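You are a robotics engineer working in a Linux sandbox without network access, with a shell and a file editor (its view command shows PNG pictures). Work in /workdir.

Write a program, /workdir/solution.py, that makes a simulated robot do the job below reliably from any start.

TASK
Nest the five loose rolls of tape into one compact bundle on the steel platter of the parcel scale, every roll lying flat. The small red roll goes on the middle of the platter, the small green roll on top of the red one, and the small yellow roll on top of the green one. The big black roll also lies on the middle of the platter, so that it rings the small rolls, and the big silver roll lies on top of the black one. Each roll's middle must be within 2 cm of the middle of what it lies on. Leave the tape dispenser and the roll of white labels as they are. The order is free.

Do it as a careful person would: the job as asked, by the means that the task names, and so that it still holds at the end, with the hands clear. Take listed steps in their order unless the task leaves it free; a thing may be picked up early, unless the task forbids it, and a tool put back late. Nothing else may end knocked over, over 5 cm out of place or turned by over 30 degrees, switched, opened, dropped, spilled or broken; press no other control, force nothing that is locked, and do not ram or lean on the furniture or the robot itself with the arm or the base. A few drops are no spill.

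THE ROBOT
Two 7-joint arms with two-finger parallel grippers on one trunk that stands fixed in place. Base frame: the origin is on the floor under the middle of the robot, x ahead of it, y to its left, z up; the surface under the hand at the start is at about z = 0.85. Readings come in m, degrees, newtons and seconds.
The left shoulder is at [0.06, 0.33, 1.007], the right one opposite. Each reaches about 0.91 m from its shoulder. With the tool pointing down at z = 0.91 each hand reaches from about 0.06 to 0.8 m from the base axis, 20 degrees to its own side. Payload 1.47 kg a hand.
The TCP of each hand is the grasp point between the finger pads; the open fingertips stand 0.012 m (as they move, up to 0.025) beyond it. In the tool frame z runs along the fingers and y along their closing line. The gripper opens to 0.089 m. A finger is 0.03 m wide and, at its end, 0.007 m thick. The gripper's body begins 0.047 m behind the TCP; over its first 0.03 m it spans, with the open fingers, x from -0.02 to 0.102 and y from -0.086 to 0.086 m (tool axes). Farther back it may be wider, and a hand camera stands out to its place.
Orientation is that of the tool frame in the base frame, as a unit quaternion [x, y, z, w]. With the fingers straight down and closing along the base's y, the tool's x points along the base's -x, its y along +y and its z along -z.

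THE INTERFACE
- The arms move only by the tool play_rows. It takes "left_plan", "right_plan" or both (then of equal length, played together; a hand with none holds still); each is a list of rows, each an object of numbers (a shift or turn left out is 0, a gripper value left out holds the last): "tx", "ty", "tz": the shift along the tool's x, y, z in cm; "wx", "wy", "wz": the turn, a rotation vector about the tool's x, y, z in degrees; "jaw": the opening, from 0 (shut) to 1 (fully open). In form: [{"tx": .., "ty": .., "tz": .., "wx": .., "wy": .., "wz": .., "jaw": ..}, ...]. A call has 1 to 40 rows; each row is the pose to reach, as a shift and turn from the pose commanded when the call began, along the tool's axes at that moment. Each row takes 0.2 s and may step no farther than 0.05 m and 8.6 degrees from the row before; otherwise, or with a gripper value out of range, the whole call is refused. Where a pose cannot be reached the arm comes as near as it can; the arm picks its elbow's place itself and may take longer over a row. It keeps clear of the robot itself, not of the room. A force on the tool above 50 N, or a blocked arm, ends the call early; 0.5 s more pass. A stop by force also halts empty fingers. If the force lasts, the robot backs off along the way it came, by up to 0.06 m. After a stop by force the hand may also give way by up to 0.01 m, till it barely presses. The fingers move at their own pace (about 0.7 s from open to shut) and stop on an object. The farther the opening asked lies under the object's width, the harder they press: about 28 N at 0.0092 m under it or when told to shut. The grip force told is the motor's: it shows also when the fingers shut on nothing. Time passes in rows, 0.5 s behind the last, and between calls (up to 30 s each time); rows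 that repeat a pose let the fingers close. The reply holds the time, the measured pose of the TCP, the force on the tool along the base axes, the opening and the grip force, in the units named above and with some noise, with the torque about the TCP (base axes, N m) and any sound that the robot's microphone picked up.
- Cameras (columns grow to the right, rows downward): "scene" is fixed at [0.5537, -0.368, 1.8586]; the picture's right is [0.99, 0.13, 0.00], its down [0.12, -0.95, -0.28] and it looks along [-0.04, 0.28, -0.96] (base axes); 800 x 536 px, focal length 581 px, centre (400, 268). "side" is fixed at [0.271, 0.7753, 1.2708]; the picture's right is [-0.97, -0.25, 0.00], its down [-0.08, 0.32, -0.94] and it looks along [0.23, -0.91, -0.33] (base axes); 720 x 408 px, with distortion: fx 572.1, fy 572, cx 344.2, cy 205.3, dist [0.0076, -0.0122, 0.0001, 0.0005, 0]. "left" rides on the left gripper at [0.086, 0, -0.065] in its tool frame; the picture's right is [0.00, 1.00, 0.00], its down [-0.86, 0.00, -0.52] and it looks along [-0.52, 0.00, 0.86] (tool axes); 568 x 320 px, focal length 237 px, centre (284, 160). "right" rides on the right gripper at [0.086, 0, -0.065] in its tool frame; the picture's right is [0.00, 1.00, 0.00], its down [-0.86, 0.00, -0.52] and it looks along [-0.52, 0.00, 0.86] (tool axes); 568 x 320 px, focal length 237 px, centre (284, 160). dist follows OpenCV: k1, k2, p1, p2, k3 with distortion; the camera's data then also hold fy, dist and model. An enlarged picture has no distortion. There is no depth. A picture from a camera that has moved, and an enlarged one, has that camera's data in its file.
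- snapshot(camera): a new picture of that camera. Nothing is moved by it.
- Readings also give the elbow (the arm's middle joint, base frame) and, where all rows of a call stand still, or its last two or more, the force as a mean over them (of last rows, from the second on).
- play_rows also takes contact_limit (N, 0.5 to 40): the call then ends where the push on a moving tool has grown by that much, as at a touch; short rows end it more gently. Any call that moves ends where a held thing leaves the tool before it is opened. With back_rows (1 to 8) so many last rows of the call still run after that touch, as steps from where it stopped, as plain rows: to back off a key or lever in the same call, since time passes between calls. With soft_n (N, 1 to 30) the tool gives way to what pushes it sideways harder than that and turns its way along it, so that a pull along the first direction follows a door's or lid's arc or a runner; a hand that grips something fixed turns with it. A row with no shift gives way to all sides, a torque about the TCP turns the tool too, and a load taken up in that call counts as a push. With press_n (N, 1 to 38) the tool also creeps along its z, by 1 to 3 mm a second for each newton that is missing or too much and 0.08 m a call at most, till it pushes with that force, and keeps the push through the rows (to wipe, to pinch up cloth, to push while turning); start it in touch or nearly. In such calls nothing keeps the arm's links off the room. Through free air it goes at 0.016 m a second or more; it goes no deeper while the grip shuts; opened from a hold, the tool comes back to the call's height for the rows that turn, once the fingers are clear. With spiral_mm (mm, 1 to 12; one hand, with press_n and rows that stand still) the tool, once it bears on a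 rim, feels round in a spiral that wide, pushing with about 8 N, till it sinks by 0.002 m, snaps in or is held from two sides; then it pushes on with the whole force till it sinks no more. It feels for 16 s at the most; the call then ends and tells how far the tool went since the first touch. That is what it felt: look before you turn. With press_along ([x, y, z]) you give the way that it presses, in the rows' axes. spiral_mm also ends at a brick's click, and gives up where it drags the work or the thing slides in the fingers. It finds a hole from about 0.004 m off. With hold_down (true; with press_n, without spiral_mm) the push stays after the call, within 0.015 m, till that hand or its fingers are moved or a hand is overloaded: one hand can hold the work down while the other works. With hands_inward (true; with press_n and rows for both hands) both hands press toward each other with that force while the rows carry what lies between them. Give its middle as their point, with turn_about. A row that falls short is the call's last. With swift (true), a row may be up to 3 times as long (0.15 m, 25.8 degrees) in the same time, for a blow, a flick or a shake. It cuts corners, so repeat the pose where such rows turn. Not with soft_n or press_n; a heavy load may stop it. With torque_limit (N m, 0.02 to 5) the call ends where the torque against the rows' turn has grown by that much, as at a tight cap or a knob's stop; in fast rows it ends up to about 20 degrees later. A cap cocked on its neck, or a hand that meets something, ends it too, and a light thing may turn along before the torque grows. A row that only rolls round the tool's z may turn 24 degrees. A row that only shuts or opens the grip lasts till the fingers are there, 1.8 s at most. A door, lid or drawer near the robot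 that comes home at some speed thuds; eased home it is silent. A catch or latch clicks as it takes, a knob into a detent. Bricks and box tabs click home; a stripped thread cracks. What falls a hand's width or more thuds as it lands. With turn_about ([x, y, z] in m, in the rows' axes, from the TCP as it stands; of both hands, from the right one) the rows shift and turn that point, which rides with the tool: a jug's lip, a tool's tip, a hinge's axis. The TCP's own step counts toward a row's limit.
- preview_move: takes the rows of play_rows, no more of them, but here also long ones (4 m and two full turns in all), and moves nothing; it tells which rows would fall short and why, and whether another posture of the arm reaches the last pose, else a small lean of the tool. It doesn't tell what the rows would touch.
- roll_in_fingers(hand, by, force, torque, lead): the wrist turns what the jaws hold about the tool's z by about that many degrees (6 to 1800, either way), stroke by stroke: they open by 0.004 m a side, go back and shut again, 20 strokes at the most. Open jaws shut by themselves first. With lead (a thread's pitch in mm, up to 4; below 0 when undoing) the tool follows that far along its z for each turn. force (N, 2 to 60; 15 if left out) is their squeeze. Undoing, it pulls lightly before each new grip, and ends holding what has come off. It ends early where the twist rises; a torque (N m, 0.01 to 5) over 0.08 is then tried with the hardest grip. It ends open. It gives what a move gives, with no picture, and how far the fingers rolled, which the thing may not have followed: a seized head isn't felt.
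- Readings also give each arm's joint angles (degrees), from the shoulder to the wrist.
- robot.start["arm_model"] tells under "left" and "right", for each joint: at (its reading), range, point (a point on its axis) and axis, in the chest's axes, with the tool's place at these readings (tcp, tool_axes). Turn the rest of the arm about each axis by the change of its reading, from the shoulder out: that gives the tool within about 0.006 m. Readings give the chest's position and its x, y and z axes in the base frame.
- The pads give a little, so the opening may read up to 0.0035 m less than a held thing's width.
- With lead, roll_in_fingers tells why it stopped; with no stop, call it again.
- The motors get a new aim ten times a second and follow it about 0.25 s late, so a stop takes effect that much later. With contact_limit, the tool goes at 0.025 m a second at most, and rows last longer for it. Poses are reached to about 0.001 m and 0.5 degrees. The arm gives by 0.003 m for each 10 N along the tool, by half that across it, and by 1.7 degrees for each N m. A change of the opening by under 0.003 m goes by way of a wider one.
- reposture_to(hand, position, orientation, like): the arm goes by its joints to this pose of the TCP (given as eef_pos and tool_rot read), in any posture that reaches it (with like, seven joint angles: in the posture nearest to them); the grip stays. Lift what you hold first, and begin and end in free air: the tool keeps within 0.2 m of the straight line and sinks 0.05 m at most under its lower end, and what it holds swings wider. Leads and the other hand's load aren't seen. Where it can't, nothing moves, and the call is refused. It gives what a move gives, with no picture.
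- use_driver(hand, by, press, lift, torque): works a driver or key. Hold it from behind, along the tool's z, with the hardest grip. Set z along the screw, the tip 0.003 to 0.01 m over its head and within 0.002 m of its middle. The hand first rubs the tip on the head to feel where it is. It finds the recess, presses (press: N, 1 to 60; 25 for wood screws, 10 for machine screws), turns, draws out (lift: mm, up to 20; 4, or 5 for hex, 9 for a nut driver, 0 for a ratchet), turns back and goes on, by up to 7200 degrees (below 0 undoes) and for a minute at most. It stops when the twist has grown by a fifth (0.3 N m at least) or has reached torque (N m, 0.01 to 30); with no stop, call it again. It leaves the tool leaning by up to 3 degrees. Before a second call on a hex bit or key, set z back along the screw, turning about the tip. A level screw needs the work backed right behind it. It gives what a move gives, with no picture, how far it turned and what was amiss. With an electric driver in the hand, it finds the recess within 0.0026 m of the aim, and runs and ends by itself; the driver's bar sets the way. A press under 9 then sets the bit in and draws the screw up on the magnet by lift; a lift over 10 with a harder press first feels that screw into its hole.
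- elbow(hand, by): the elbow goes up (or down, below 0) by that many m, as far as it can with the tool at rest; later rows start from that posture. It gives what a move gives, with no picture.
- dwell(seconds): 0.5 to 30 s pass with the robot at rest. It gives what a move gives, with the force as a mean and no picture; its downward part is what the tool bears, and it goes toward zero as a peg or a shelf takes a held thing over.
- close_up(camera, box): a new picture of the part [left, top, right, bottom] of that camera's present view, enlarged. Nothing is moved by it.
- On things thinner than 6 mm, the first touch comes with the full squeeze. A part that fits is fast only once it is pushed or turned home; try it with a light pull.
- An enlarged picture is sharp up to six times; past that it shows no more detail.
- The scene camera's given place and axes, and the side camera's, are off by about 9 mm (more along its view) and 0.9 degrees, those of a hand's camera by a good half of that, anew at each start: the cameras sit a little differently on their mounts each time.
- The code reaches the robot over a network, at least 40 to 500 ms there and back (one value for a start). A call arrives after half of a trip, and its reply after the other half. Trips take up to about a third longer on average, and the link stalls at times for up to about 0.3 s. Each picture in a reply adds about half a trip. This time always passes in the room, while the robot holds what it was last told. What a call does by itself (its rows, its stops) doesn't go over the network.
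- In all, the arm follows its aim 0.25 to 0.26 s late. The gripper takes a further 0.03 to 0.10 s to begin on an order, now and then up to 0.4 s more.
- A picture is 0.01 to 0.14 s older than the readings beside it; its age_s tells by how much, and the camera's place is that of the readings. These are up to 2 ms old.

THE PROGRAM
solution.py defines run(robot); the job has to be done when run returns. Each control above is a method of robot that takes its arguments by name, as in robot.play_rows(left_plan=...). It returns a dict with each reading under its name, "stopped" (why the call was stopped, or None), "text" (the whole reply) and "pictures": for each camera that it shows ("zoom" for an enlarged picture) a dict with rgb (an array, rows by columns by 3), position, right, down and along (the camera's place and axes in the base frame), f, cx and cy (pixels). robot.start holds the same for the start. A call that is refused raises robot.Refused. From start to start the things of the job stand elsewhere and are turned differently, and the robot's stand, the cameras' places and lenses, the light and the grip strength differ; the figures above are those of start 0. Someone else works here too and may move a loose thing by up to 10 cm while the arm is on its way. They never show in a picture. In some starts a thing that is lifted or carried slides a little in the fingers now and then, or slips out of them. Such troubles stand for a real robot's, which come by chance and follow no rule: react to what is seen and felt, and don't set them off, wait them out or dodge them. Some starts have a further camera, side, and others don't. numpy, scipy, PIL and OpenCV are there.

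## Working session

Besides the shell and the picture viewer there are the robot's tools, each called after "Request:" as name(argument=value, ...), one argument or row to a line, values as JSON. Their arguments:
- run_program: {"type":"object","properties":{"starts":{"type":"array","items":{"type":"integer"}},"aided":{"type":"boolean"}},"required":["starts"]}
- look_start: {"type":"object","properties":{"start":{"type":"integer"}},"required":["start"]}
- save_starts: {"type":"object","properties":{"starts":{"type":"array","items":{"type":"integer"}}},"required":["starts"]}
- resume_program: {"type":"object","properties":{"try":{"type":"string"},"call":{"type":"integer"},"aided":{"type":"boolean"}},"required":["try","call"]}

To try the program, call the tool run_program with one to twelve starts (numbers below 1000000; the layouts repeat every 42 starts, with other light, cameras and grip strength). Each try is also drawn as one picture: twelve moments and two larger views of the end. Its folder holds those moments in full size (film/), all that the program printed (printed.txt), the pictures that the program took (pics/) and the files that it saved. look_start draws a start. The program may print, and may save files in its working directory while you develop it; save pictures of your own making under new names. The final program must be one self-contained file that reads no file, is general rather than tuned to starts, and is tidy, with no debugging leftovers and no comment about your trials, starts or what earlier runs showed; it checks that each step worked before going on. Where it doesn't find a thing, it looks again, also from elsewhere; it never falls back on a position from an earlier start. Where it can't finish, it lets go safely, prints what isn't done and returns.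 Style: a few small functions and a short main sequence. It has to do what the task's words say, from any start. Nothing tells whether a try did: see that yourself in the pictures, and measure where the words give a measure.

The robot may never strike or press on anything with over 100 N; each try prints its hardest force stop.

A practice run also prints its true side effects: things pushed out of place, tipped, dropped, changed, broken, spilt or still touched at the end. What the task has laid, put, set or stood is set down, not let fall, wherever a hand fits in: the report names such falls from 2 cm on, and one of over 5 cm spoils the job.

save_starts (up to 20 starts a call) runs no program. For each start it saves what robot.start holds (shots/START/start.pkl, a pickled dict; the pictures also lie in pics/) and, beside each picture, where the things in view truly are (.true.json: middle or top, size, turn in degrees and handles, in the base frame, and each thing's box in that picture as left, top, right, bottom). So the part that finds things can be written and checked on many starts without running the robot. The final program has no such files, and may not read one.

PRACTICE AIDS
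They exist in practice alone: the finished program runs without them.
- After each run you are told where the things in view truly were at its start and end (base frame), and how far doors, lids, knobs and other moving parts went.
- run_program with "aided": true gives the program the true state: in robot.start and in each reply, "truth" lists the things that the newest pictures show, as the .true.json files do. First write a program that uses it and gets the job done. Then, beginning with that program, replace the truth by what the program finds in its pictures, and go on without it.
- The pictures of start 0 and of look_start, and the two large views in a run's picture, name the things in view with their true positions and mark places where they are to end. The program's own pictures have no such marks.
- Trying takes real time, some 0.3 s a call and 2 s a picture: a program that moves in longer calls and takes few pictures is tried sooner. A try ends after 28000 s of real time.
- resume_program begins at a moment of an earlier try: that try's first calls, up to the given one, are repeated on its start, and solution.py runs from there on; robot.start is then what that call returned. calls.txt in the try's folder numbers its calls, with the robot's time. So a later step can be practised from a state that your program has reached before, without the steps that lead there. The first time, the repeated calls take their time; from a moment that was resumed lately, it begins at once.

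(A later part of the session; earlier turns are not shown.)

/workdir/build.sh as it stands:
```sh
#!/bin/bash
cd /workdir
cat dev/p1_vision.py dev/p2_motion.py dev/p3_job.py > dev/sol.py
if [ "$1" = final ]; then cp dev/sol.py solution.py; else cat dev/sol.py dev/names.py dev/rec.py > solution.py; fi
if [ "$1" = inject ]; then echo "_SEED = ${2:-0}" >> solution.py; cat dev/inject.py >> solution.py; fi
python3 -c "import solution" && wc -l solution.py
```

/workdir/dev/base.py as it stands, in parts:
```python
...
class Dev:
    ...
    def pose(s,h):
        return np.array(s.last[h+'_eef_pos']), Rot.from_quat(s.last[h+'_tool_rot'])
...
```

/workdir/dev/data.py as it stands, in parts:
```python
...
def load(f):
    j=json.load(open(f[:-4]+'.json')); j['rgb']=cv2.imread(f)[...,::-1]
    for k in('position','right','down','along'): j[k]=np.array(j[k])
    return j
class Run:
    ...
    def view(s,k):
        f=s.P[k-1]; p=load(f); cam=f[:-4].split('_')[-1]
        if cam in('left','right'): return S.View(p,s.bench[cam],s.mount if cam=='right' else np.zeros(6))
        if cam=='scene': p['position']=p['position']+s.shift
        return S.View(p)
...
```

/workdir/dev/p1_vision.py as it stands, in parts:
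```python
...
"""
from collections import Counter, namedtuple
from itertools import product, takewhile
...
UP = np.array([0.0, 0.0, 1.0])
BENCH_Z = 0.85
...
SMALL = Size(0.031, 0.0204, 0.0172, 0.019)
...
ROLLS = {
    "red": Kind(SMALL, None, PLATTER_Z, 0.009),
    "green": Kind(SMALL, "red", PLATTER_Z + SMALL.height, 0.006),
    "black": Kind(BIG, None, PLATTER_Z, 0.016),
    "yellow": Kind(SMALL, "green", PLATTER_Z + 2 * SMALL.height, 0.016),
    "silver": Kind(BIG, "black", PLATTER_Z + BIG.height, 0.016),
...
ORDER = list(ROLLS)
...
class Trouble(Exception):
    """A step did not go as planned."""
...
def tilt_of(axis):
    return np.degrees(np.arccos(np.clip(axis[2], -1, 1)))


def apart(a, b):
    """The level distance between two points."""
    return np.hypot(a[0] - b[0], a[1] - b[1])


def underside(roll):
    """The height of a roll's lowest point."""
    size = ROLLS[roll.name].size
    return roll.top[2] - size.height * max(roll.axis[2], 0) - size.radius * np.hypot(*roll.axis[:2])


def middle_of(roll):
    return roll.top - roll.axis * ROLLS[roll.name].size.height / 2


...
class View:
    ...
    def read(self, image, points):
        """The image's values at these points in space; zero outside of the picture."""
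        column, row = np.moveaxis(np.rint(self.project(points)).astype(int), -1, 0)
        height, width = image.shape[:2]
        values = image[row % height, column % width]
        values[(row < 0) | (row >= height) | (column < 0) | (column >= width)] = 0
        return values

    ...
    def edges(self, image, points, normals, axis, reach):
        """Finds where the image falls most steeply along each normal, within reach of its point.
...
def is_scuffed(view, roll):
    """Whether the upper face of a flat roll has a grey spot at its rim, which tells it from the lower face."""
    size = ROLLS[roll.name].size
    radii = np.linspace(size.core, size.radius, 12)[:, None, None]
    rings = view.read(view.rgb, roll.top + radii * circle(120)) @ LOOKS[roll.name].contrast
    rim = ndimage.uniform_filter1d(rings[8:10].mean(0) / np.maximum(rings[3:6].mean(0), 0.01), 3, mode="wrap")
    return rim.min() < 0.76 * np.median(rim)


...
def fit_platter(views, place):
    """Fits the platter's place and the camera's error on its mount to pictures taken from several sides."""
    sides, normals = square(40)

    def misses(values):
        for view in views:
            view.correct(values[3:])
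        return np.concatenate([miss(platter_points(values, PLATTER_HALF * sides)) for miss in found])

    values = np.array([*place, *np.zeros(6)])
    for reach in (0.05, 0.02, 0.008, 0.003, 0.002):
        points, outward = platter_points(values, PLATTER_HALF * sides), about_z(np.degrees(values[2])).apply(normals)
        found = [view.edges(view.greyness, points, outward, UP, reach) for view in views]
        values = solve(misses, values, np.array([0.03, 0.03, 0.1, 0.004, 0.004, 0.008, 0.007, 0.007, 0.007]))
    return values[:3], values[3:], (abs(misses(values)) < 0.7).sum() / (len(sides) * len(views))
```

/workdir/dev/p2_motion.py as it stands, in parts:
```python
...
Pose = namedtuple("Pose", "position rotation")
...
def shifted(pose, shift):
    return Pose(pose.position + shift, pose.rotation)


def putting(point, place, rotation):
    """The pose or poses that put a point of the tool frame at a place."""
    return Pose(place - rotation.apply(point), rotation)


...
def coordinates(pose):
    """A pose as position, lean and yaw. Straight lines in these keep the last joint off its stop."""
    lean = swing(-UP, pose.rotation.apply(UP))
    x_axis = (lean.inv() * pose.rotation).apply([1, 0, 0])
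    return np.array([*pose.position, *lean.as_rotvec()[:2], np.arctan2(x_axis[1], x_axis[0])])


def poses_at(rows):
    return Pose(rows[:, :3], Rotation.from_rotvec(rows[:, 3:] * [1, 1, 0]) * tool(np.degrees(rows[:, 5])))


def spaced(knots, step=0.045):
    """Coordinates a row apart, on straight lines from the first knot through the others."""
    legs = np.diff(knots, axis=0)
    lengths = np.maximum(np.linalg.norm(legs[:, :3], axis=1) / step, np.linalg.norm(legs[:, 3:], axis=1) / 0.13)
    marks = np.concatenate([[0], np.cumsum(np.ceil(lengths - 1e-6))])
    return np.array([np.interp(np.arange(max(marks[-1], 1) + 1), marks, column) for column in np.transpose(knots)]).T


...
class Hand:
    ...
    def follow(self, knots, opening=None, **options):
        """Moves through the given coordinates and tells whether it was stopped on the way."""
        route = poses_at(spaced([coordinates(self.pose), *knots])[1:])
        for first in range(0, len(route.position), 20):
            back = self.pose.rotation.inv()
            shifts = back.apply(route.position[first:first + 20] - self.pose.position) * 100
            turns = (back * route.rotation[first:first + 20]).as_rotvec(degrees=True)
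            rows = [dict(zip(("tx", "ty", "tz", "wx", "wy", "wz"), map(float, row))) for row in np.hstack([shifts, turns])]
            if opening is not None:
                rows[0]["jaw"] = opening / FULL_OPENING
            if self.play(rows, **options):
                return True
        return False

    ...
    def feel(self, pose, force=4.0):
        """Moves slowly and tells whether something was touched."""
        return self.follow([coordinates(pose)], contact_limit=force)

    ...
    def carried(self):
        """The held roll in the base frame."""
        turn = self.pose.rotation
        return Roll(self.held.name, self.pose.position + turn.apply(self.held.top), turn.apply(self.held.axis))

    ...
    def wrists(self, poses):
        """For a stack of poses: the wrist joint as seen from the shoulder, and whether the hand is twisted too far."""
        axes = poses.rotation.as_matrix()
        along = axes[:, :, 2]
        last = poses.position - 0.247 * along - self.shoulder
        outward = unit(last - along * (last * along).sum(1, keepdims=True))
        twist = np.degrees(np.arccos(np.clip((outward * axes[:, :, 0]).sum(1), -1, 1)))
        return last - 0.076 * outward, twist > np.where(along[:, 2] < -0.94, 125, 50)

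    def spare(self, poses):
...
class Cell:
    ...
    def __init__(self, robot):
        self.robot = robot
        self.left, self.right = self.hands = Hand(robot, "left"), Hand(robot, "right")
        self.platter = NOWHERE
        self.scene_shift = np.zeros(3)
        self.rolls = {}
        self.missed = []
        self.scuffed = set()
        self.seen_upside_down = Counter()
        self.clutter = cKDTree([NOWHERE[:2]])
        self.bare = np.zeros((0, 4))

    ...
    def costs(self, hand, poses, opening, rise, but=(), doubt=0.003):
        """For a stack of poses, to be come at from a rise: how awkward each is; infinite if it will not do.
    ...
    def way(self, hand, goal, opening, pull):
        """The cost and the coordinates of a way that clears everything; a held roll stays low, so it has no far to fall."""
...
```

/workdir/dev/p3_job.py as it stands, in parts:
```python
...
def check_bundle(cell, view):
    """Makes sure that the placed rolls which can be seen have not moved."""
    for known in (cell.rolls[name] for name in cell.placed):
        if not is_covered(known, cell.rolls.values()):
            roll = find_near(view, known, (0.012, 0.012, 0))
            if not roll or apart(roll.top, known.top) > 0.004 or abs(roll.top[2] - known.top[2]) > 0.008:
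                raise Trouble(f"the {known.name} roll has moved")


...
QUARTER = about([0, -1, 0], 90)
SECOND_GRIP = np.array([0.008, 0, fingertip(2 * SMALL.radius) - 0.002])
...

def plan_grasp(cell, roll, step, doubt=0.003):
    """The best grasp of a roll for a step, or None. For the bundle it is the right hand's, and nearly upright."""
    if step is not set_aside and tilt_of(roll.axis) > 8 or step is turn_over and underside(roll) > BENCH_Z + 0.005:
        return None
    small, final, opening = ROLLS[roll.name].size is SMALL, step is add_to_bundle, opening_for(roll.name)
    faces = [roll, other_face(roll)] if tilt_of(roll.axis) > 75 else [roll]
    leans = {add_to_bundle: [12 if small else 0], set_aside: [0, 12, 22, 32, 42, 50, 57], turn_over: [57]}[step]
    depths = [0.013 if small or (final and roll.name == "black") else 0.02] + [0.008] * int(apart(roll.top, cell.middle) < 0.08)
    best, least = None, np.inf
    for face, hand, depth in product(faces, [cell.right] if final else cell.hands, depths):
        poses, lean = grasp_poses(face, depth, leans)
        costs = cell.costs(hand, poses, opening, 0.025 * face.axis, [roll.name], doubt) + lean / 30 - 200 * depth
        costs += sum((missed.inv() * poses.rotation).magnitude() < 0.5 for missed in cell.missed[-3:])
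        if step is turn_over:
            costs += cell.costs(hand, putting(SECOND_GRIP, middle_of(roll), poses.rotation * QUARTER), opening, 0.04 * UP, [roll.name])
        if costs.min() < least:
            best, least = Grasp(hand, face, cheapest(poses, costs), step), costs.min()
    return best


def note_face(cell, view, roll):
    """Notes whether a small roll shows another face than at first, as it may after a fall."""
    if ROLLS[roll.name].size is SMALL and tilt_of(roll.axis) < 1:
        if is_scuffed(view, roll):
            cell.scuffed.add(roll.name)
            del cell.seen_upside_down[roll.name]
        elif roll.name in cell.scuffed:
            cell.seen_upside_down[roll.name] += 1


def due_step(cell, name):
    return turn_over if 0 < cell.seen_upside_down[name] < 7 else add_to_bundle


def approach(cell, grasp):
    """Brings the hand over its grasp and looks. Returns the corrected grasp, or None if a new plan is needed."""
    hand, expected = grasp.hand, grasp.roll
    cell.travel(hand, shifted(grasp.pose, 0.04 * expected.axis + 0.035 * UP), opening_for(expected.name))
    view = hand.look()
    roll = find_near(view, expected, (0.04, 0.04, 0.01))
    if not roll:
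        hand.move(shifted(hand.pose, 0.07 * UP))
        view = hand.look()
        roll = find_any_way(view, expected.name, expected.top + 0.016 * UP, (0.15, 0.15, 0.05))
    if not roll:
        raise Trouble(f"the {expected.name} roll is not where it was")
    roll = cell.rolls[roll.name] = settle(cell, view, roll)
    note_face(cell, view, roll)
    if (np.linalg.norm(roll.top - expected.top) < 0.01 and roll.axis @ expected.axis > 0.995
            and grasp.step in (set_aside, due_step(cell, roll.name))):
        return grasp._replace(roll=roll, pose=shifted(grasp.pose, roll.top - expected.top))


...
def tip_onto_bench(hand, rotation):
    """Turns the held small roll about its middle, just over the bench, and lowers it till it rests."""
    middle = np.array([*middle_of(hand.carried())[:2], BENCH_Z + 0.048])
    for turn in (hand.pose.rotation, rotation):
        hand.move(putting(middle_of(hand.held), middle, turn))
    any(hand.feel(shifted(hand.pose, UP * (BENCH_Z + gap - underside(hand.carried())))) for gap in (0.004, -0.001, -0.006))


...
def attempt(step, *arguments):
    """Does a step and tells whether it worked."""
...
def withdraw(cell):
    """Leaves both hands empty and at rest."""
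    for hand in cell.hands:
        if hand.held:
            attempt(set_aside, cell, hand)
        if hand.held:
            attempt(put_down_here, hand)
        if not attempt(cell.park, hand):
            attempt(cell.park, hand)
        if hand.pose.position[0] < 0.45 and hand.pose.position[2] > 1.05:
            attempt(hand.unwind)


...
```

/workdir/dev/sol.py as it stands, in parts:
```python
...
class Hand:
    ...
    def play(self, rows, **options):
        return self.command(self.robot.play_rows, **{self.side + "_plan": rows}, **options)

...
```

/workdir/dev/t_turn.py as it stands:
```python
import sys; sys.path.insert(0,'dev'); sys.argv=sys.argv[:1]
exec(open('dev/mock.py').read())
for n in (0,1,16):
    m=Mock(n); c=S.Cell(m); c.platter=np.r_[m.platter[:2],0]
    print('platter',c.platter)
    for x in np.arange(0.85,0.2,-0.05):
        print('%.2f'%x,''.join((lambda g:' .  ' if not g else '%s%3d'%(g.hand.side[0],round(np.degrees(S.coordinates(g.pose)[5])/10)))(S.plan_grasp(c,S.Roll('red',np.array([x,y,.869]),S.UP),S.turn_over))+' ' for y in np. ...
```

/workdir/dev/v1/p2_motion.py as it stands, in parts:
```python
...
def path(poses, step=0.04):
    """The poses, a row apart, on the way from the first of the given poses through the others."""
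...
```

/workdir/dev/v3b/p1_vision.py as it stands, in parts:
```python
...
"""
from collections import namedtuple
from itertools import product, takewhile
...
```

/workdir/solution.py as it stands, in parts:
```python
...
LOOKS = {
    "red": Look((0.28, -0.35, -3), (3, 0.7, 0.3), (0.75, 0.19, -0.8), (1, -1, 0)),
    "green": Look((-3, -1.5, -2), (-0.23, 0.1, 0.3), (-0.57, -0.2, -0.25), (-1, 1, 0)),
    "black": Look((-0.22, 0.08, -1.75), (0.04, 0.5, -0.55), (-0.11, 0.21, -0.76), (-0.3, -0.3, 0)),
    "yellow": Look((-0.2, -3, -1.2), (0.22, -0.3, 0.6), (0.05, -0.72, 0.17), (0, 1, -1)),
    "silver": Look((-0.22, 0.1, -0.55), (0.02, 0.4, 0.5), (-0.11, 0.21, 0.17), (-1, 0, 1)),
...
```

View /workdir/pics/m.png

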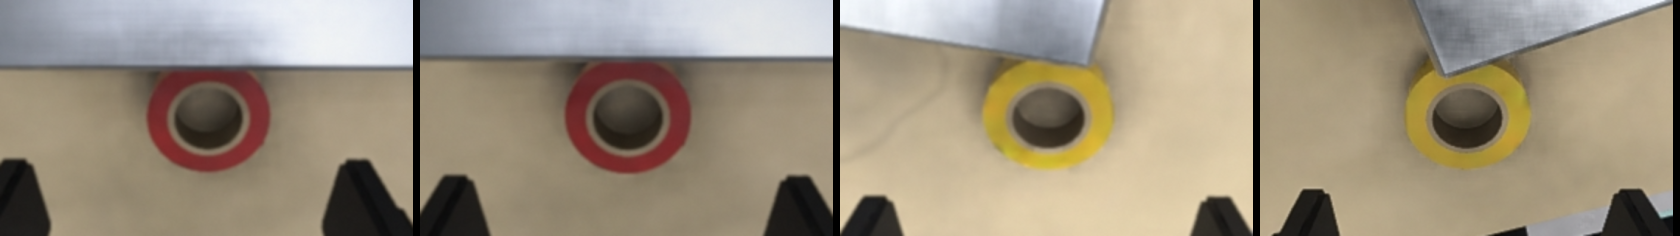

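```bash
cd /workdir && cat > dev/t_mark7.py <<'E'
import pickle,numpy as np,sys
sys.path.insert(0,'.')
import solution as S
from scipy import ndimage
O=pickle.load(open('dev/marks.pkl','rb'))
def m(o,ring,th,w):
    t=o['img']@np.array(S.LOOKS[o['name']].contrast)
    inner=np.maximum(t[3:6].mean(0),0.01)
    rim=ndimage.uniform_filter1d(t[8:10].mean(0)/inner,3,mode='wrap')
    hidden=ndimage.minimum_filter1d(t[ring],w,mode='wrap')<th*np.median(t[ring])
    return rim[~hidden].min(initial=1)/np.median(rim)
for args in ((9,.25,11),(9,.33,11),(10,.2,11),(10,.3,11)):
  print(args)
  for n in('red','green','yellow'):
    M=[np.sort([m(o,*args) for o in O if o['name']==n and (o['ttilt']>90)==fl]) for fl in(False,True)]
    print('  ',n,len(M[0]),np.round(M[0][-6:],2),'|',len(M[1]),np.round(M[1][:5],2))
E
python3 dev/t_mark7.py
```

```text
(9, 0.25, 11)
   red 88 [0.66 0.83 0.84 0.86 0.88 0.9 ] | 15 [0.79 0.82 0.87 0.88 0.9 ]
   green 111 [0.7  0.7  0.71 0.72 0.72 0.72] | 8 [0.84 0.85 0.85 0.87 0.88]
   yellow 139 [0.63 0.63 0.63 0.65 0.65 0.67] | 14 [0.87 0.87 0.88 0.89 0.9 ]
(9, 0.33, 11)
   red 88 [0.86 0.86 0.86 0.88 0.91 0.91] | 15 [0.79 0.82 0.87 0.88 0.9 ]
   green 111 [0.7  0.7  0.71 0.72 0.72 0.72] | 8 [0.84 0.85 0.85 0.87 0.88]
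   yellow 139 [0.67 0.79 0.83 0.84 0.84 0.88] | 14 [0.87 0.87 0.88 0.89 0.9 ]
(10, 0.2, 11)
   red 88 [0.83 0.84 0.86 0.86 0.88 0.91] | 15 [0.79 0.82 0.87 0.88 0.9 ]
   green 111 [0.7  0.7  0.71 0.72 0.72 0.72] | 8 [0.84 0.85 0.85 0.87 0.88]
   yellow 139 [0.65 0.67 0.79 0.83 0.84 0.88] | 14 [0.87 0.87 0.88 0.89 0.9 ]
(10, 0.3, 11)
   red 88 [0.88 0.88 0.89 0.89 0.91 0.91] | 15 [0.79 0.82 0.87 0.9  0.9 ]
   green 111 [0.86 0.86 0.87 0.87 0.89 0.89] | 8 [0.84 0.85 0.85 0.87 0.88]
   yellow 139 [0.88 0.88 0.88 0.89 0.9  0.91] | 14 [0.87 0.87 0.88 0.89 0.9 ]
```

```bash
cd /workdir && cat >> dev/t_mark7.py <<'E'
for o in O:
    if o['ttilt']<90 and m(o,9,.2,11)>.76:
        t=o['img']@np.array(S.LOOKS[o['name']].contrast); print(o['d'],o['k'],o['top'],(t[9]<.2*np.median(t[9])).sum())
E
sed -i 's/^for args in .*/for args in ((9,.2,11),):/' dev/t_mark7.py; python3 dev/t_mark7.py
python3 - <<'E'
def sub(s,a,b):
    assert s.count(a)==1,(s.count(a),a)
    return s.replace(a,b)
p='dev/p1_vision.py'; s=open(p).read()
s=sub(s,"from collections import Counter, namedtuple","from collections import namedtuple")
s=sub(s,'''    return rim.min() < 0.76 * np.median(rim)
''','''    in_sight = ndimage.minimum_filter1d(rings[9], 11, mode="wrap") > 0.2 * np.median(rings[9])
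    return (rim[in_sight] < 0.76 * np.median(rim)).any()
''')
s=sub(s,'''    """Fits the platter's place and the camera's error on its mount to pictures taken from several sides."""
''','''    """Fits the platter's place and the camera's error on its mount to pictures taken from several sides.

    An edge right under the camera is left out, as the scale's foot shows beside it."""
''')
s=sub(s,"PLATTER_HALF * sides)) for miss in found])","PLATTER_HALF * sides[far])) for miss, far in zip(found, fars)])")
s=sub(s,'''        found = [view.edges(view.greyness, points, outward, UP, reach) for view in views]
''','''        fars = [((points - view.position) * outward).sum(1) > 0.06 for view in views]
        found = [view.edges(view.greyness, points[far], outward[far], UP, reach) for view, far in zip(views, fars)]
''')
open(p,'w').write(s)

p='dev/p2_motion.py'; s=open(p).read()
s=sub(s,'''        self.scuffed = set()
        self.seen_upside_down = Counter()
''','''        self.scuffs = {name: [] for name in ORDER}
''')
open(p,'w').write(s)

p='dev/p3_job.py'; s=open(p).read()
a=s.index("def note_face("); b=s.index("def approach(")
s=s[:a]+'''def due_step(cell, name):
    """A roll that no longer shows its scuff has fallen upside down, and is turned back first."""
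    looks = cell.scuffs[name]
    return turn_over if any(looks) and not looks[-1] and looks.count(False) < 8 else add_to_bundle


'''+s[b:]
s=sub(s,'''    note_face(cell, view, roll)
''','''    if ROLLS[roll.name].size is SMALL and tilt_of(roll.axis) < 1:
        cell.scuffs[roll.name].append(is_scuffed(view, roll))
''')
s=sub(s,'''            costs += cell.costs(hand, putting(SECOND_GRIP, middle_of(roll), poses.rotation * QUARTER), opening, 0.04 * UP, [roll.name])
''','''            costs += sum(cell.costs(hand, turned, opening, 0.03 * UP, [roll.name], -0.005) for turned in tipped(poses, roll))
''')
s=sub(s,'''def plan_grasp(''','''def tipped(poses, roll):
    """The poses at the end of the first and of the second quarter turn of a small roll taken in these poses."""
    middle, turned = middle_of(roll), poses.rotation * QUARTER
    first_grip = poses.rotation.inv().apply(middle - poses.position)
    return putting(first_grip, middle + 0.02 * UP, turned), putting(SECOND_GRIP, middle + 0.005 * UP, turned)


def plan_grasp(''')
s=sub(s,'''    any(hand.feel(shifted(hand.pose, UP * (BENCH_Z + gap - underside(hand.carried())))) for gap in (0.004, -0.001, -0.006))
''','''    for gap in (0.004, -0.001, -0.006):
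        if hand.feel(shifted(hand.pose, UP * (BENCH_Z + gap - underside(hand.carried())))):
            break
    if underside(hand.carried()) > BENCH_Z + 0.008:
        raise Trouble(f"the {hand.held.name} roll does not reach the bench")
''')
s=sub(s,"apart(roll.top, known.top) > 0.004 or","apart(roll.top, known.top) > 0.006 or")
open(p,'w').write(s)
E
./build.sh && python3 dev/t_turn.py | head -14 | tail -9
```

```text
(9, 0.2, 11)
   red 88 [0.66 0.66 0.83 0.84 0.86 0.88] | 15 [0.79 0.82 0.87 0.88 0.89]
   green 111 [0.7  0.7  0.71 0.72 0.72 0.72] | 8 [0.84 0.85 0.85 0.87 0.88]
   yellow 139 [0.63 0.63 0.63 0.65 0.65 0.67] | 14 [0.85 0.87 0.88 0.89 0.9 ]
runs/010_start58 6 [ 0.3179 -0.3637  0.8696] 37
runs/010_start58 7 [ 0.3183 -0.3635  0.8698] 30
runs/011_start58 6 [ 0.3178 -0.3637  0.8696] 36
runs/011_start58 7 [ 0.3179 -0.3633  0.8699] 30
1241 solution.py
0.65  .    .    .    .    .    .    .    .    .    .    .    .    .    .    .    .   
0.60  .   l -2  .    .    .    .    .    .    .    .    .    .    .    .    .    .   
0.55 l  2 l  2 l -2 l -3 l -3  .    .    .    .    .    .    .    .    .    .    .   
0.50 l  2 l -1 l -2 l -3 l -4 l -4 l -5 r  2  .    .    .    .    .    .    .    .   
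0.45  .    .    .    .    .   l -4 l -5 r  2  .    .    .    .    .    .    .    .   
0.40  .    .    .    .    .    .   r  6 r  5  .    .    .    .    .    .    .    .   
0.35  .    .    .    .    .   r  7 r  7 l -6 l -7  .    .    .    .    .    .    .   
0.30  .    .    .    .    .   r  8 r  7  .   l -7 l -8  .    .    .    .    .    .   
0.25  .    .    .    .   r  5 r  8  .    .   l -8 l -8  .    .    .    .    .    .   
```

```bash
cd /workdir && python3 - <<'E'
def sub(s,a,b):
    assert s.count(a)==1,(s.count(a),a)
    return s.replace(a,b)
p='dev/p2_motion.py'; s=open(p).read()
s=sub(s,'''def spaced(knots, step=0.045):''','''def spaced(knots, step=0.045, sink=0.045):''')
s=sub(s,'''    lengths = np.maximum(np.linalg.norm(legs[:, :3], axis=1) / step, np.linalg.norm(legs[:, 3:], axis=1) / 0.13)
''','''    lengths = np.max([np.linalg.norm(legs[:, :3], axis=1) / step, np.linalg.norm(legs[:, 3:], axis=1) / 0.13, -legs[:, 2] / sink], axis=0)
''')
s=sub(s,'''        """Moves through the given coordinates and tells whether it was stopped on the way."""
        route = poses_at(spaced([coordinates(self.pose), *knots])[1:])
''','''        """Moves through the given coordinates, slowly where they lead down, and tells whether it was stopped."""
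        route = poses_at(spaced([coordinates(self.pose), *knots], sink=0.01)[1:])
''')
open(p,'w').write(s)
E
./build.sh && timeout 500 python3 dev/mock.py 0 2>&1 | tail; ./build.sh inject 101
```

```text
1241 solution.py
All five rolls are nested on the platter.
sim 222.7534507507281 cpu 3.7
0 time 2.9 ['r 0', 'g 0', 'b 0', 'b 4', 'y 5', 's 0', 's -0']
    r red 12 -0 a | r green 12 100 a | r black 50 30 s | r black 0 30 a | r yellow 12 30 a | l silver 0 0 s | r silver 0 0 a
1285 solution.py
```

Request:
run_program(
  starts=[44,58,49,51,56,57],
  aided=true,
)

```text
start 44: the program ran to its end; ended at 322 s after 217 calls; force stops 0; side effects: none; picture: runs/012_start44/film.png
truly, at the start (base frame, m): insulating tape middle [0.42, -0.064, 0.859], turned 25.0 degrees; parcel scale platter top [0.66, -0.17, 0.908], turned -90.0 degrees; insulating tape middle [0.51, 0.182, 0.859], turned 37.0 degrees; duct tape middle [0.633, 0.039, 0.874], turned -157.0 degrees; insulating tape middle [0.396, 0.28, 0.859], turned -157.0 degrees; duct tape middle [0.744, 0.391, 0.874], turned -154.0 degrees; parcel scale pan middle [0.66, -0.17, 0.904], slid to -0.0 (shut -0.002, open 0.012); tape dispenser middle [0.46, 0.5, 0.886], turned -80.0 degrees
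truly, at the end (base frame, m): insulating tape middle [0.661, -0.172, 0.917], turned 102.0 degrees; parcel scale platter top [0.66, -0.17, 0.908], turned -90.0 degrees; insulating tape middle [0.662, -0.173, 0.936], turned 37.0 degrees; duct tape middle [0.662, -0.172, 0.932], turned -177.0 degrees; insulating tape middle [0.661, -0.171, 0.955], turned -155.0 degrees; duct tape middle [0.66, -0.173, 0.98], turned -135.0 degrees; tape dispenser middle [0.46, 0.5, 0.886], turned -80.0 degrees; carton middle [0.56, -0.75, 0.915], turned -87.0 degrees
truly, parts that move: parcel scale pan slides from -2 (shut) to 12 (open) mm: -0 at the start, -0 to 0.4 on the way, 0.4 at the end; parcel scale tare button slides from 0 (shut) to 4 (open) mm: -0 at the start, -0 to -0 on the way, -0 at the end; parcel scale power switch turns from 0 (shut) to 90 (open) degrees: 90 at the start, 90 to 90 on the way, 90 at the end; packing bench top drawer slides from 0 (shut) to 382 (open) mm: 0 at the start, 0 to 0 on the way, 0 at the end; packing bench middle drawer slides from 0 (shut) to 382 (open) mm: 0 at the start, 0 to 0 on the way, 0 at the end; label printer print button slides from 0 (shut) to 4 (open) mm: -0 at the start, -0 to -0 on the way, -0 at the end; label printer label dial turns from 0 (shut) to 120 (open) degrees: 0 at the start, 0 to 0 on the way, 0 at the end
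the red roll left the fingers (injected)
All five rolls are nested on the platter.
sim 321.7 cpu 15.9

start 58: the program ran to its end; ended at 570 s after 398 calls; force stops 0; side effects: insulating tape tipped; insulating tape was dropped, not set down; picture: runs/012_start58/film.png
truly, at the start (base frame, m): insulating tape middle [0.323, -0.365, 0.859], turned -159.0 degrees; parcel scale platter top [0.51, -0.27, 0.908], turned -90.0 degrees; insulating tape middle [0.349, 0.186, 0.859], turned 129.0 degrees; duct tape middle [0.755, 0.071, 0.874], turned -154.0 degrees; insulating tape middle [0.242, -0.052, 0.859], turned -17.0 degrees; duct tape middle [0.558, 0.294, 0.874], turned 71.0 degrees; parcel scale pan middle [0.51, -0.27, 0.904], slid to -0.0 (shut -0.002, open 0.012); parcel scale power switch middle [0.667, -0.2, 1.025], turned to 90.0 degrees (shut 0.0, open 90.0); tape dispenser middle [0.31, 0.4, 0.886], turned -80.0 degrees; parcel scale tare button middle [0.672, -0.345, 1.025], slid to -0.0 (shut 0.0, open 0.004)
truly, at the end (base frame, m): insulating tape middle [0.51, -0.27, 0.917], turned 75.0 degrees; parcel scale platter top [0.51, -0.27, 0.908], turned -90.0 degrees; insulating tape middle [0.51, -0.27, 0.936], turned -118.0 degrees; duct tape middle [0.511, -0.269, 0.932], turned -156.0 degrees; insulating tape middle [0.316, -0.183, 0.859], turned -178.0 degrees; duct tape middle [0.558, 0.294, 0.874], turned 71.0 degrees; parcel scale pan middle [0.51, -0.27, 0.904], slid to 0.0002 (shut -0.002, open 0.012); parcel scale power switch middle [0.667, -0.2, 1.025], turned to 90.0 degrees (shut 0.0, open 90.0); parcel scale tare button middle [0.672, -0.345, 1.025], slid to -0.0 (shut 0.0, open 0.004); carton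 middle [0.41, -0.85, 0.915], turned -87.0 degrees
truly, parts that move: parcel scale pan slides from -2 (shut) to 12 (open) mm: -0 at the start, -0 to 0.2 on the way, 0.2 at the end; parcel scale power switch turns from 0 (shut) to 90 (open) degrees: 90 at the start, 90 to 90 on the way, 90 at the end; parcel scale tare button slides from 0 (shut) to 4 (open) mm: -0 at the start, -0 to -0 on the way, -0 at the end
the red roll left the fingers (injected)
the green roll left the fingers (injected)
the yellow roll left the fingers (injected)
refused: row 1 steps farther than a row can; nothing moved
refused: row 1 steps farther than a row can; nothing moved
refused: row 1 steps farther than a row can; nothing moved
refused: row 1 steps farther than a row can; nothing moved
refused: row 1 steps farther than a row can; nothing moved
refused: row 1 steps farther than a row can; nothing moved
refused: row 1 steps farther than a row can; nothing moved
refused: row 1 steps farther than a row can; nothing moved
refused: row 1 steps farther than a row can; nothing moved
refused: row 1 steps farther than a row can; nothing moved
refused: row 1 steps farther than a row can; nothing moved
refused: row 1 steps farther than a row can; nothing moved
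refused: row 1 steps farther than a row can; nothing moved
refused: row 1 steps farther than a row can; nothing moved
refused: row 1 steps farther than a row can; nothing moved
refused: row 1 steps farther than a row can; nothing moved
the left hand fell short
the left hand fell short
refused: row 1 steps farther than a row can; nothing moved
refused: row 1 steps farther than a row can; nothing moved
refused: row 1 steps farther than a row can; nothing moved
refused: row 1 steps farther than a row can; nothing moved
refused: row 1 steps farther than a row can; nothing moved
refused: row 1 steps farther than a row can; nothing moved
refused: row 1 steps farther than a row can; nothing moved
refused: row 1 steps farther than a row can; nothing moved
refused: row 1 steps farther than a row can; nothing moved
refused: row 1 steps farther than a row can; nothing moved
refused: row 1 steps farther than a row can; nothing moved
refused: row 1 steps farther than a row can; nothing moved
refused: row 1 steps farther than a row can; nothing moved
refused: row 1 steps farther than a row can; nothing moved
refused: row 1 steps farther than a row can; nothing moved
refused: row 1 steps farther than a row can; nothing moved
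the left hand fell short
the left hand fell short
refused: row 1 steps farther than a row can; nothing moved
refused: row 1 steps farther than a row can; nothing moved
refused: row 1 steps farther than a row can; nothing moved
refused: row 1 steps farther than a row can; nothing moved
refused: row 1 steps farther than a row can; nothing moved
Not done. Not in place: yellow, silver
sim 570.0 cpu 32.2

start 49: the program ran to its end; ended at 591 s after 351 calls; force stops 0; side effects: none; picture: runs/012_start49/film.png
truly, at the start (base frame, m): insulating tape middle [0.557, -0.012, 0.859], turned -26.0 degrees; parcel scale platter top [0.61, -0.27, 0.908], turned -90.0 degrees; insulating tape middle [0.34, 0.174, 0.859], turned 104.0 degrees; duct tape middle [0.756, 0.035, 0.874], turned -90.0 degrees; insulating tape middle [0.508, 0.078, 0.859], turned -172.0 degrees; duct tape middle [0.579, 0.351, 0.874], turned 33.0 degrees; parcel scale pan middle [0.61, -0.27, 0.904], slid to -0.0 (shut -0.002, open 0.012); tape dispenser middle [0.41, 0.4, 0.886], turned -80.0 degrees; parcel scale power switch middle [0.767, -0.2, 1.025], turned to 90.0 degrees (shut 0.0, open 90.0)
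truly, at the end (base frame, m): insulating tape middle [0.612, -0.269, 0.917], turned -145.0 degrees; parcel scale platter top [0.61, -0.27, 0.908], turned -90.0 degrees; insulating tape middle [0.612, -0.269, 0.936], turned 104.0 degrees; duct tape middle [0.611, -0.27, 0.932], turned -94.0 degrees; insulating tape middle [0.611, -0.268, 0.955], turned -6.0 degrees; duct tape middle [0.61, -0.27, 0.98], turned 65.0 degrees; drive hub middle [0.39, 0.55, 0.869], turned 90.0 degrees; tape dispenser middle [0.41, 0.4, 0.886], turned -80.0 degrees
truly, parts that move: parcel scale pan slides from -2 (shut) to 12 (open) mm: -0 at the start, -0 to 0.4 on the way, 0.4 at the end; parcel scale power switch turns from 0 (shut) to 90 (open) degrees: 90 at the start, 90 to 90 on the way, 90 at the end; label printer print button slides from 0 (shut) to 4 (open) mm: -0 at the start, -0 to -0 on the way, -0 at the end; parcel scale tare button slides from 0 (shut) to 4 (open) mm: -0 at the start, -0 to -0 on the way, -0 at the end; packing bench middle drawer slides from 0 (shut) to 382 (open) mm: 0 at the start, 0 to 0 on the way, 0 at the end
the red roll left the fingers (injected)
the red roll does not reach the bench
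the red roll left the fingers
the black roll left the fingers
the black roll left the fingers
the yellow roll left the fingers (injected)
the yellow roll does not reach the bench
the silver roll left the fingers
the silver roll left the fingers
All five rolls are nested on the platter.
sim 591.1 cpu 34.2

start 51: the program ran to its end; ended at 514 s after 315 calls; force stops 0; side effects: none; picture: runs/012_start51/film.png
truly, at the start (base frame, m): insulating tape middle [0.663, -0.084, 0.859], turned 26.0 degrees; parcel scale platter top [0.66, -0.27, 0.908], turned -90.0 degrees; insulating tape middle [0.39, 0.171, 0.859], turned 164.0 degrees; duct tape middle [0.764, 0.155, 0.874], turned -26.0 degrees; insulating tape middle [0.55, 0.055, 0.859], turned 69.0 degrees; duct tape middle [0.86, 0.381, 0.874], turned 55.0 degrees; tape dispenser middle [0.46, 0.4, 0.886], turned -80.0 degrees; parcel scale pan middle [0.66, -0.27, 0.904], slid to -0.0 (shut -0.002, open 0.012)
truly, at the end (base frame, m): insulating tape middle [0.659, -0.268, 0.917], turned 22.0 degrees; parcel scale platter top [0.66, -0.27, 0.908], turned -90.0 degrees; insulating tape middle [0.66, -0.268, 0.936], turned 3.0 degrees; duct tape middle [0.659, -0.268, 0.932], turned -33.0 degrees; insulating tape middle [0.66, -0.271, 0.955], turned -54.0 degrees; duct tape middle [0.657, -0.269, 0.98], turned 55.0 degrees; drive hub middle [0.44, 0.55, 0.869], turned 90.0 degrees; tape dispenser middle [0.46, 0.4, 0.886], turned -80.0 degrees; water strainer middle [0.43, 0.68, 0.882], turned 90.0 degrees
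truly, parts that move: parcel scale pan slides from -2 (shut) to 12 (open) mm: -0 at the start, -0 to 0.4 on the way, 0.4 at the end; parcel scale tare button slides from 0 (shut) to 4 (open) mm: -0 at the start, -0 to -0 on the way, -0 at the end; parcel scale power switch turns from 0 (shut) to 90 (open) degrees: 90 at the start, 90 to 90 on the way, 90 at the end; packing bench top drawer slides from 0 (shut) to 382 (open) mm: 0 at the start, 0 to 0 on the way, 0 at the end; packing bench middle drawer slides from 0 (shut) to 382 (open) mm: 0 at the start, 0 to 0 on the way, 0 at the end; label printer print button slides from 0 (shut) to 4 (open) mm: -0 at the start, -0 to -0 on the way, -0 at the end
the green roll left the fingers (injected)
the green roll left the fingers
the green roll left the fingers
the yellow roll left the fingers (injected)
All five rolls are nested on the platter.
sim 513.6 cpu 25.0

start 56: the program ran to its end; ended at 738 s after 453 calls; force stops 0; side effects: none; picture: runs/012_start56/film.png
truly, at the start (base frame, m): insulating tape middle [0.388, 0.333, 0.859], turned 161.0 degrees; parcel scale platter top [0.66, -0.17, 0.908], turned -90.0 degrees; insulating tape middle [0.49, 0.315, 0.859], turned 19.0 degrees; duct tape middle [0.677, 0.068, 0.874], turned -173.0 degrees; insulating tape middle [0.62, 0.239, 0.859], turned -34.0 degrees; duct tape middle [0.7, 0.446, 0.874], turned -167.0 degrees; tape dispenser middle [0.46, 0.5, 0.886], turned -80.0 degrees
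truly, at the end (base frame, m): insulating tape middle [0.658, -0.172, 0.917], turned -115.0 degrees; parcel scale platter top [0.66, -0.17, 0.908], turned -90.0 degrees; insulating tape middle [0.657, -0.174, 0.936], turned 96.0 degrees; duct tape middle [0.656, -0.175, 0.932], turned -136.0 degrees; insulating tape middle [0.656, -0.177, 0.955], turned 127.0 degrees; duct tape middle [0.655, -0.178, 0.98], turned -165.0 degrees; tape dispenser middle [0.46, 0.5, 0.886], turned -80.0 degrees; drive hub middle [0.44, 0.65, 0.869], turned 90.0 degrees; carton middle [0.56, -0.75, 0.915], turned -87.0 degrees
truly, parts that move: parcel scale pan slides from -2 (shut) to 12 (open) mm: -0 at the start, -0 to 0.4 on the way, 0.4 at the end; parcel scale tare button slides from 0 (shut) to 4 (open) mm: -0 at the start, -0 to -0 on the way, -0 at the end; parcel scale power switch turns from 0 (shut) to 90 (open) degrees: 90 at the start, 90 to 90 on the way, 90 at the end; packing bench top drawer slides from 0 (shut) to 382 (open) mm: 0 at the start, 0 to 0 on the way, 0 at the end; label printer print button slides from 0 (shut) to 4 (open) mm: -0 at the start, -0 to -0 on the way, -0 at the end; packing bench middle drawer slides from 0 (shut) to 382 (open) mm: 0 at the start, 0 to 0 on the way, 0 at the end
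the red roll left the fingers (injected)
the green roll left the fingers (injected)
the yellow roll left the fingers (injected)
All five rolls are nested on the platter.
sim 738.3 cpu 31.9

start 57: the program ran to its end; ended at 631 s after 347 calls; force stops 0; side effects: none; picture: runs/012_start57/film.png
truly, at the start (base frame, m): insulating tape middle [0.406, 0.347, 0.859], turned -11.0 degrees; parcel scale platter top [0.66, -0.17, 0.908], turned -90.0 degrees; insulating tape middle [0.443, 0.26, 0.859], turned -176.0 degrees; duct tape middle [0.798, 0.053, 0.874], turned -65.0 degrees; insulating tape middle [0.526, 0.362, 0.859], turned -16.0 degrees; duct tape middle [0.751, 0.53, 0.874], turned 28.0 degrees; parcel scale pan middle [0.66, -0.17, 0.904], slid to -0.0 (shut -0.002, open 0.012); tape dispenser middle [0.46, 0.5, 0.886], turned -80.0 degrees; parcel scale power switch middle [0.817, -0.1, 1.025], turned to 90.0 degrees (shut 0.0, open 90.0); parcel scale tare button middle [0.822, -0.245, 1.025], slid to -0.0 (shut 0.0, open 0.004)
truly, at the end (base frame, m): insulating tape middle [0.658, -0.17, 0.917], turned 146.0 degrees; parcel scale platter top [0.66, -0.17, 0.908], turned -90.0 degrees; insulating tape middle [0.658, -0.169, 0.936], turned 9.0 degrees; duct tape middle [0.657, -0.169, 0.932], turned -62.0 degrees; insulating tape middle [0.657, -0.17, 0.955], turned -15.0 degrees; duct tape middle [0.658, -0.171, 0.98], turned 24.0 degrees; tape dispenser middle [0.46, 0.5, 0.886], turned -80.0 degrees; drive hub middle [0.44, 0.65, 0.869], turned 90.0 degrees; water strainer middle [0.43, 0.78, 0.882], turned 90.0 degrees; carton middle [0.56, -0.75, 0.915], turned -87.0 degrees
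truly, parts that move: parcel scale pan slides from -2 (shut) to 12 (open) mm: -0 at the start, -0 to 0.4 on the way, 0.4 at the end; parcel scale power switch turns from 0 (shut) to 90 (open) degrees: 90 at the start, 90 to 90 on the way, 90 at the end; parcel scale tare button slides from 0 (shut) to 4 (open) mm: -0 at the start, -0 to -0 on the way, -0 at the end; packing bench top drawer slides from 0 (shut) to 382 (open) mm: 0 at the start, 0 to 0 on the way, 0 at the end; packing bench middle drawer slides from 0 (shut) to 382 (open) mm: 0 at the start, 0 to 0 on the way, 0 at the end; label printer print button slides from 0 (shut) to 4 (open) mm: -0 at the start, -0 to -0 on the way, -0 at the end; label printer label dial turns from 0 (shut) to 120 (open) degrees: 0 at the start, 0 to 0 on the way, 0 at the end; label printer lid turns from 0 (shut) to 88 (open) degrees: -0 at the start, -0 to -0 on the way, -0 at the end
the red roll left the fingers (injected)
the green roll left the fingers (injected)
refused: it found no way there; nothing moved
the yellow roll left the fingers
All five rolls are nested on the platter.
sim 630.8 cpu 26.4
```

```bash
cd /workdir && L=runs/012_start58/log.txt; n=$(grep -n REFUSED $L | head -1 | cut -d: -f1); sed -n "$((n-10)),$((n+32))p" $L | grep -v "^ *[0-9.]* *[<>] \(withdraw\|take_stock\)" | sed -E 's/ +/ /g; s/play_rows //; s/F \[[^]]*\]//; s/steps farther.*//' | cut -c1-170; python3 - <<'E'
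import pickle
L=pickle.load(open('/workdir/runs/012_start58/log.pkl','rb'))
k=[i for i,(n,a,r) in enumerate(L) if isinstance(r,str)][0]
print(L[k][1]['left_plan'][:2]); print(L[k-1][2]['text'][:600])
E
```

```text
 440.6 > approach (left, yellow([0.3152, -0.1818, 0.869] tilt 0.0 err [-0.8, 1.2, 0.5] ttilt 180), P([0.3092, -0.1818, 0.8764] lean 0 yaw -180), set_aside)
 444.8 #287 right 14 P([0.2384, -0.5021, 1.0976] lean 1 yaw 0) w 0.0841  J [-34, -45, -6, 132, -4, 92, -39] ez 1.25 
 449.6 #288 left 20 P([0.2965, -0.0447, 0.9837] lean 0 yaw -144) w 0.084  J [6, -9, 49, 120, 7, 66, -92] ez 1.3 
 451.4 #289 left 6 P([0.3111, -0.1794, 0.9519] lean 0 yaw 180) w 0.084  J [21, 29, 54, 93, -25, 70, -100] ez 1.25 
 451.4 #290 snap left pic 67
 451.4 < find_near = yellow([0.3153, -0.1785, 0.8681] tilt 0.4 err [-0.8, 4.5, -0.4] ttilt 180) cpu 0.1
 451.4 < is_scuffed = False cpu 0.0
 451.4 < approach = (left, yellow([0.3147, -0.1785, 0.869] tilt 0.0 err [-1.3, 4.5, 0.5] ttilt 180), P([0.3087, -0.1785, 0.8764] lean 0 yaw -180), set_aside) cpu 0.3
 451.4 > pick_up (left, yellow([0.3147, -0.1785, 0.869] tilt 0.0 err [-1.3, 4.5, 0.5] ttilt 180), P([0.3087, -0.1785, 0.8764] lean 0 yaw -180), set_aside)
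 455.8 #291 left 20 cl P([0.3092, -0.1813, 0.9385] lean 0 yaw 80) w 0.084  J [14, 88, 115, 89, -88, 114, -176] ez 1.04 
 455.8 REFUSED row 1 
 455.8 ! pick_up Trouble refused: row 1 
 457.2 #292 left 20 P([0.3068, -0.1727, 0.9498] lean 0 yaw 79) w 0.084  J [15, 91, 120, 90, -90, 119, -175] ez 1.03 
 457.2 REFUSED row 1 
 458.6 #293 left 20 P([0.3057, -0.1682, 0.9574] lean 1 yaw 79) w 0.084  J [14, 90, 120, 91, -90, 120, -175] ez 1.03 
 458.6 REFUSED row 1 
 459.7 #294 reposture_to right 0 P([0.2403, -0.4999, 1.1001] lean 0 yaw 0) w 0.0841  J [-41, -44, -1, 132, -1, 93, -42] ez 1.25 
 460.9 #295 left 20 P([0.3055, -0.1631, 0.9628] lean 0 yaw 79) w 0.084  J [14, 90, 120, 91, -88, 120, -175] ez 1.03 
 460.9 REFUSED row 1 
 460.9 ! take_stock Trouble refused: row 1 
 462.3 #296 left 20 P([0.3052, -0.1574, 0.9688] lean 0 yaw 78) w 0.084  J [13, 89, 121, 92, -88, 120, -175] ez 1.04 
 462.3 REFUSED row 1 
 463.7 #297 left 20 P([0.3054, -0.152, 0.9733] lean 0 yaw 78) w 0.084  J [13, 90, 122, 92, -88, 122, -175] ez 1.04 
 463.7 REFUSED row 1 
 464.8 #298 reposture_to right 0 P([0.2402, -0.5, 1.1001] lean 0 yaw -0) w 0.0841  J [-41, -44, -2, 132, -1, 93, -42] ez 1.25 
 465.9 #299 left 20 P([0.3051, -0.1459, 0.9779] lean 1 yaw 78) w 0.084  J [13, 91, 124, 93, -88, 124, -175] ez 1.03 
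 465.9 REFUSED row 1 
 465.9 ! take_stock Trouble refused: row 1 
 467.4 #300 left 20 P([0.3039, -0.135, 0.9859] lean 1 yaw 77) w 0.084  J [13, 92, 126, 94, -88, 126, -176] ez 1.03 
 467.4 REFUSED row 1 
 468.7 #301 left 20 P([0.3031, -0.1315, 0.9917] lean 1 yaw 77) w 0.084  J [15, 94, 130, 94, -91, 130, -175] ez 1.02 
 468.7 REFUSED row 1 
 469.8 #302 reposture_to right 0 P([0.2401, -0.5, 1.1001] lean 0 yaw -0) w 0.0841  J [-41, -44, -2, 132, -1, 93, -42] ez 1.25 
 471.0 #303 left 20 P([0.303, -0.1197, 0.9972] lean 1 yaw 76) w 0.084  J [12, 91, 128, 96, -86, 128, -176] ez 1.03 
[{'tx': 0.2443862539183799, 'ty': 0.048274654480835996, 'tz': 0.8230618352162907, 'wx': -0.07898823783315319, 'wy': 0.42243024992080813, 'wz': 54.1459477903923}, {'tx': 0.24572034654454458, 'ty': 0.0434237773315966, 'tz': 0.9261152385954704, 'wx': -0.051833690580692704, 'wy': 0.4244045602522796, 'wz': 61.492861119979764}]
t: 455.8
left_eef_pos: [0.3092, -0.1813, 0.9385]
left_tool_rot: [0.767, 0.642, -0.002, 0.0]
left_ft_force: [-0.2, -0.3, 0.3]
left_wrist_torque: [0.01, 0.01, 0.0]
left_width: 0.084
left_finger_force: 0.1
left_joint angles: [14.1, 87.8, 114.6, 89.4, -87.7, 114.4, -175.6]
left_elbow: [0.3307, 0.2114, 1.0414]
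left hand out of reach, approached as far as the arm can: row 15 (row 15: joint 7 at its end (1 is at the shoulder); short by 0.002 m and 10.0 degrees)
right_eef_pos: [0.2389, -0.5019, 1.0977]
right_tool_rot: [1.0, 0.0, 0.005, -0.001]
right_ft_force: [1.4, 0.3, -0.3]
right_wrist_torque: [0.0,
```

```bash
cd /workdir && python3 - <<'E'
def sub(s,a,b):
    assert s.count(a)==1,(s.count(a),a)
    return s.replace(a,b)
p='dev/p2_motion.py'; s=open(p).read()
s=sub(s,'''        return last - 0.076 * outward, twist > np.where(along[:, 2] < -0.94, 125, 50)
''','''        backward = axes[:, 0, 0] < -4 * abs(axes[:, 1, 0])
        return last - 0.076 * outward, backward | (twist > np.where(along[:, 2] < -0.94, 125, 50))
''')
open(p,'w').write(s)
p='dev/p3_job.py'; s=open(p).read()
s=sub(s,'''        if not attempt(cell.park, hand):
            attempt(cell.park, hand)
''','''        if not attempt(cell.park, hand):
            attempt(cell.travel, hand, Pose(hand.rest.position, hand.pose.rotation))
''')
open(p,'w').write(s)
E
L=runs/012_start49/log.txt; for n in $(grep -n "! turn_over.*does not reach" $L | cut -d: -f1); do sed -n "$((n-7)),$((n))p" $L | sed -E 's/ +/ /g; s/play_rows //; s/STOP.*/STOP/' | cut -c1-150; done; L=runs/012_start57/log.txt; n=$(grep -n REFUSED $L | head -1 | cut -d: -f1); sed -n "$((n-3)),$((n+2))p" $L | sed -E 's/ +/ /g; s/play_rows //; s/F \[[^]]*\]//' | cut -c1-150; grep -h "STOP" runs/012*/log.txt | grep -v " cl " | sed -E 's/.*STOP//' | sort | uniq -c; grep -h "> turn_over" runs/012*/log.txt | wc -l;  grep -h "! turn_over" runs/012*/log.txt | cut -c8-
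```

```text
 93.4 #58 right 1 cl P([0.448, -0.0239, 0.8895] lean 34 yaw 20) w 0.0616 F [-0.4, 0.1, 0.1] J [-114, -48, 130, 76, 33, 106, -5] ez 1.18 STOP
 94.6 #59 right 1 P([0.448, -0.0239, 0.8895] lean 34 yaw 20) w 0.0836 F [-0.1, 0.3, -0.2] J [-114, -48, 130, 76, 33, 106, -5] ez 1.18 
 97.8 #60 right 13 P([0.4091, -0.0371, 0.884] lean 57 yaw 20) w 0.0836 F [0.1, -0.5, -0.7] J [-53, -26, 111, 163, 27, -37, 22] ez 1.26 
 99.5 #61 right 1 P([0.4094, -0.0367, 0.8841] lean 57 yaw 20) w 0.0599 F [0.2, 0.4, -0.1] J [-53, -26, 112, 163, 27, -37, 22] ez 1.26 
 100.6 #62 right 1 P([0.4093, -0.0363, 0.9014] lean 57 yaw 20) w 0.0599 F [-0.2, -0.5, -0.5] J [-45, -24, 104, 163, 31, -34, 17] ez 1.27 
 104.2 #63 right 13 P([0.4309, -0.0292, 0.9179] lean 33 yaw 20) w 0.0599 F [0.8, 0.3, -0.5] J [-109, -44, 126, 80, 32, 108, -5] ez 1.2 
 106.0 #64 right 4 cl P([0.4304, -0.029, 0.8978] lean 33 yaw 20) w 0.0296 F [-0.1, 1.2, 4.6] J [-108, -45, 126, 82, 33, 105, -6] ez 1.19 STOP
 106.0 ! turn_over Trouble the red roll does not reach the bench
 378.0 #227 left 1 cl P([0.5212, 0.0131, 0.8839] lean 33 yaw -20) w 0.0606 F [-0.1, -0.4, 2.0] J [47, 64, -46, 41, 40, 118, 0] ez 1.1 
 379.1 #228 left 1 P([0.5211, 0.0131, 0.8829] lean 33 yaw -20) w 0.0847 F [0.5, 0.8, -0.8] J [47, 64, -46, 41, 40, 118, 0] ez 1.1 
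 382.5 #229 left 13 P([0.4781, 0.0298, 0.8844] lean 57 yaw -20) w 0.0847 F [-0.1, 0.4, -0.5] J [72, 18, -21, 150, 34, -43, -2] ez 1.27 
 384.2 #230 left 1 P([0.4784, 0.0293, 0.8847] lean 57 yaw -20) w 0.0602 F [-0.9, 0.9, 0.1] J [72, 18, -22, 150, 34, -42, -2] ez 1.27 
 385.1 #231 left 1 P([0.4782, 0.0292, 0.9006] lean 57 yaw -20) w 0.0602 F [0.3, 0.9, -0.6] J [74, 15, -22, 150, 37, -40, -7] ez 1.28 
 388.9 #232 left 13 P([0.501, 0.0218, 0.9188] lean 33 yaw -20) w 0.0602 F [-0.5, 0.5, -0.2] J [53, 57, -49, 51, 38, 118, -3] ez 1.14 
 391.0 #233 left 4 cl P([0.5005, 0.0208, 0.8912] lean 33 yaw -20) w 0.0602 F [0.1, 0.4, 0.3] J [55, 58, -48, 55, 37, 114, -4] ez 1.13 STOP
 391.0 ! turn_over Trouble the yellow roll does not reach the bench
 225.5 #123 right 3 P([0.5527, -0.006, 0.9655] lean 12 yaw -0) w 0.0776  J [-13, 26, 58, 99, -35, 60, 57] ez 1.26 
 225.5 ! add_to_bundle Trouble the green roll left the fingers (injected)
 225.5 > withdraw 
 225.5 REFUSED reposture_to it found no way there; nothing moved
 230.8 #124 right 20 P([0.2573, -0.4787, 1.1008] lean 1 yaw -0) w 0.0776  J [-36, -45, -1, 132, 0, 93, -36] ez 1.25 
 231.8 #125 right 1 P([0.2409, -0.4999, 1.1008] lean 0 yaw 0) w 0.0776  J [-37, -44, -4, 132, -3, 93, -40] ez 1.25 
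      9   the held thing left the tool; the commanded  
15
! turn_over Trouble the red roll does not reach the bench
! turn_over Trouble the yellow roll does not reach the bench
! turn_over Trouble the green roll left the fingers
```

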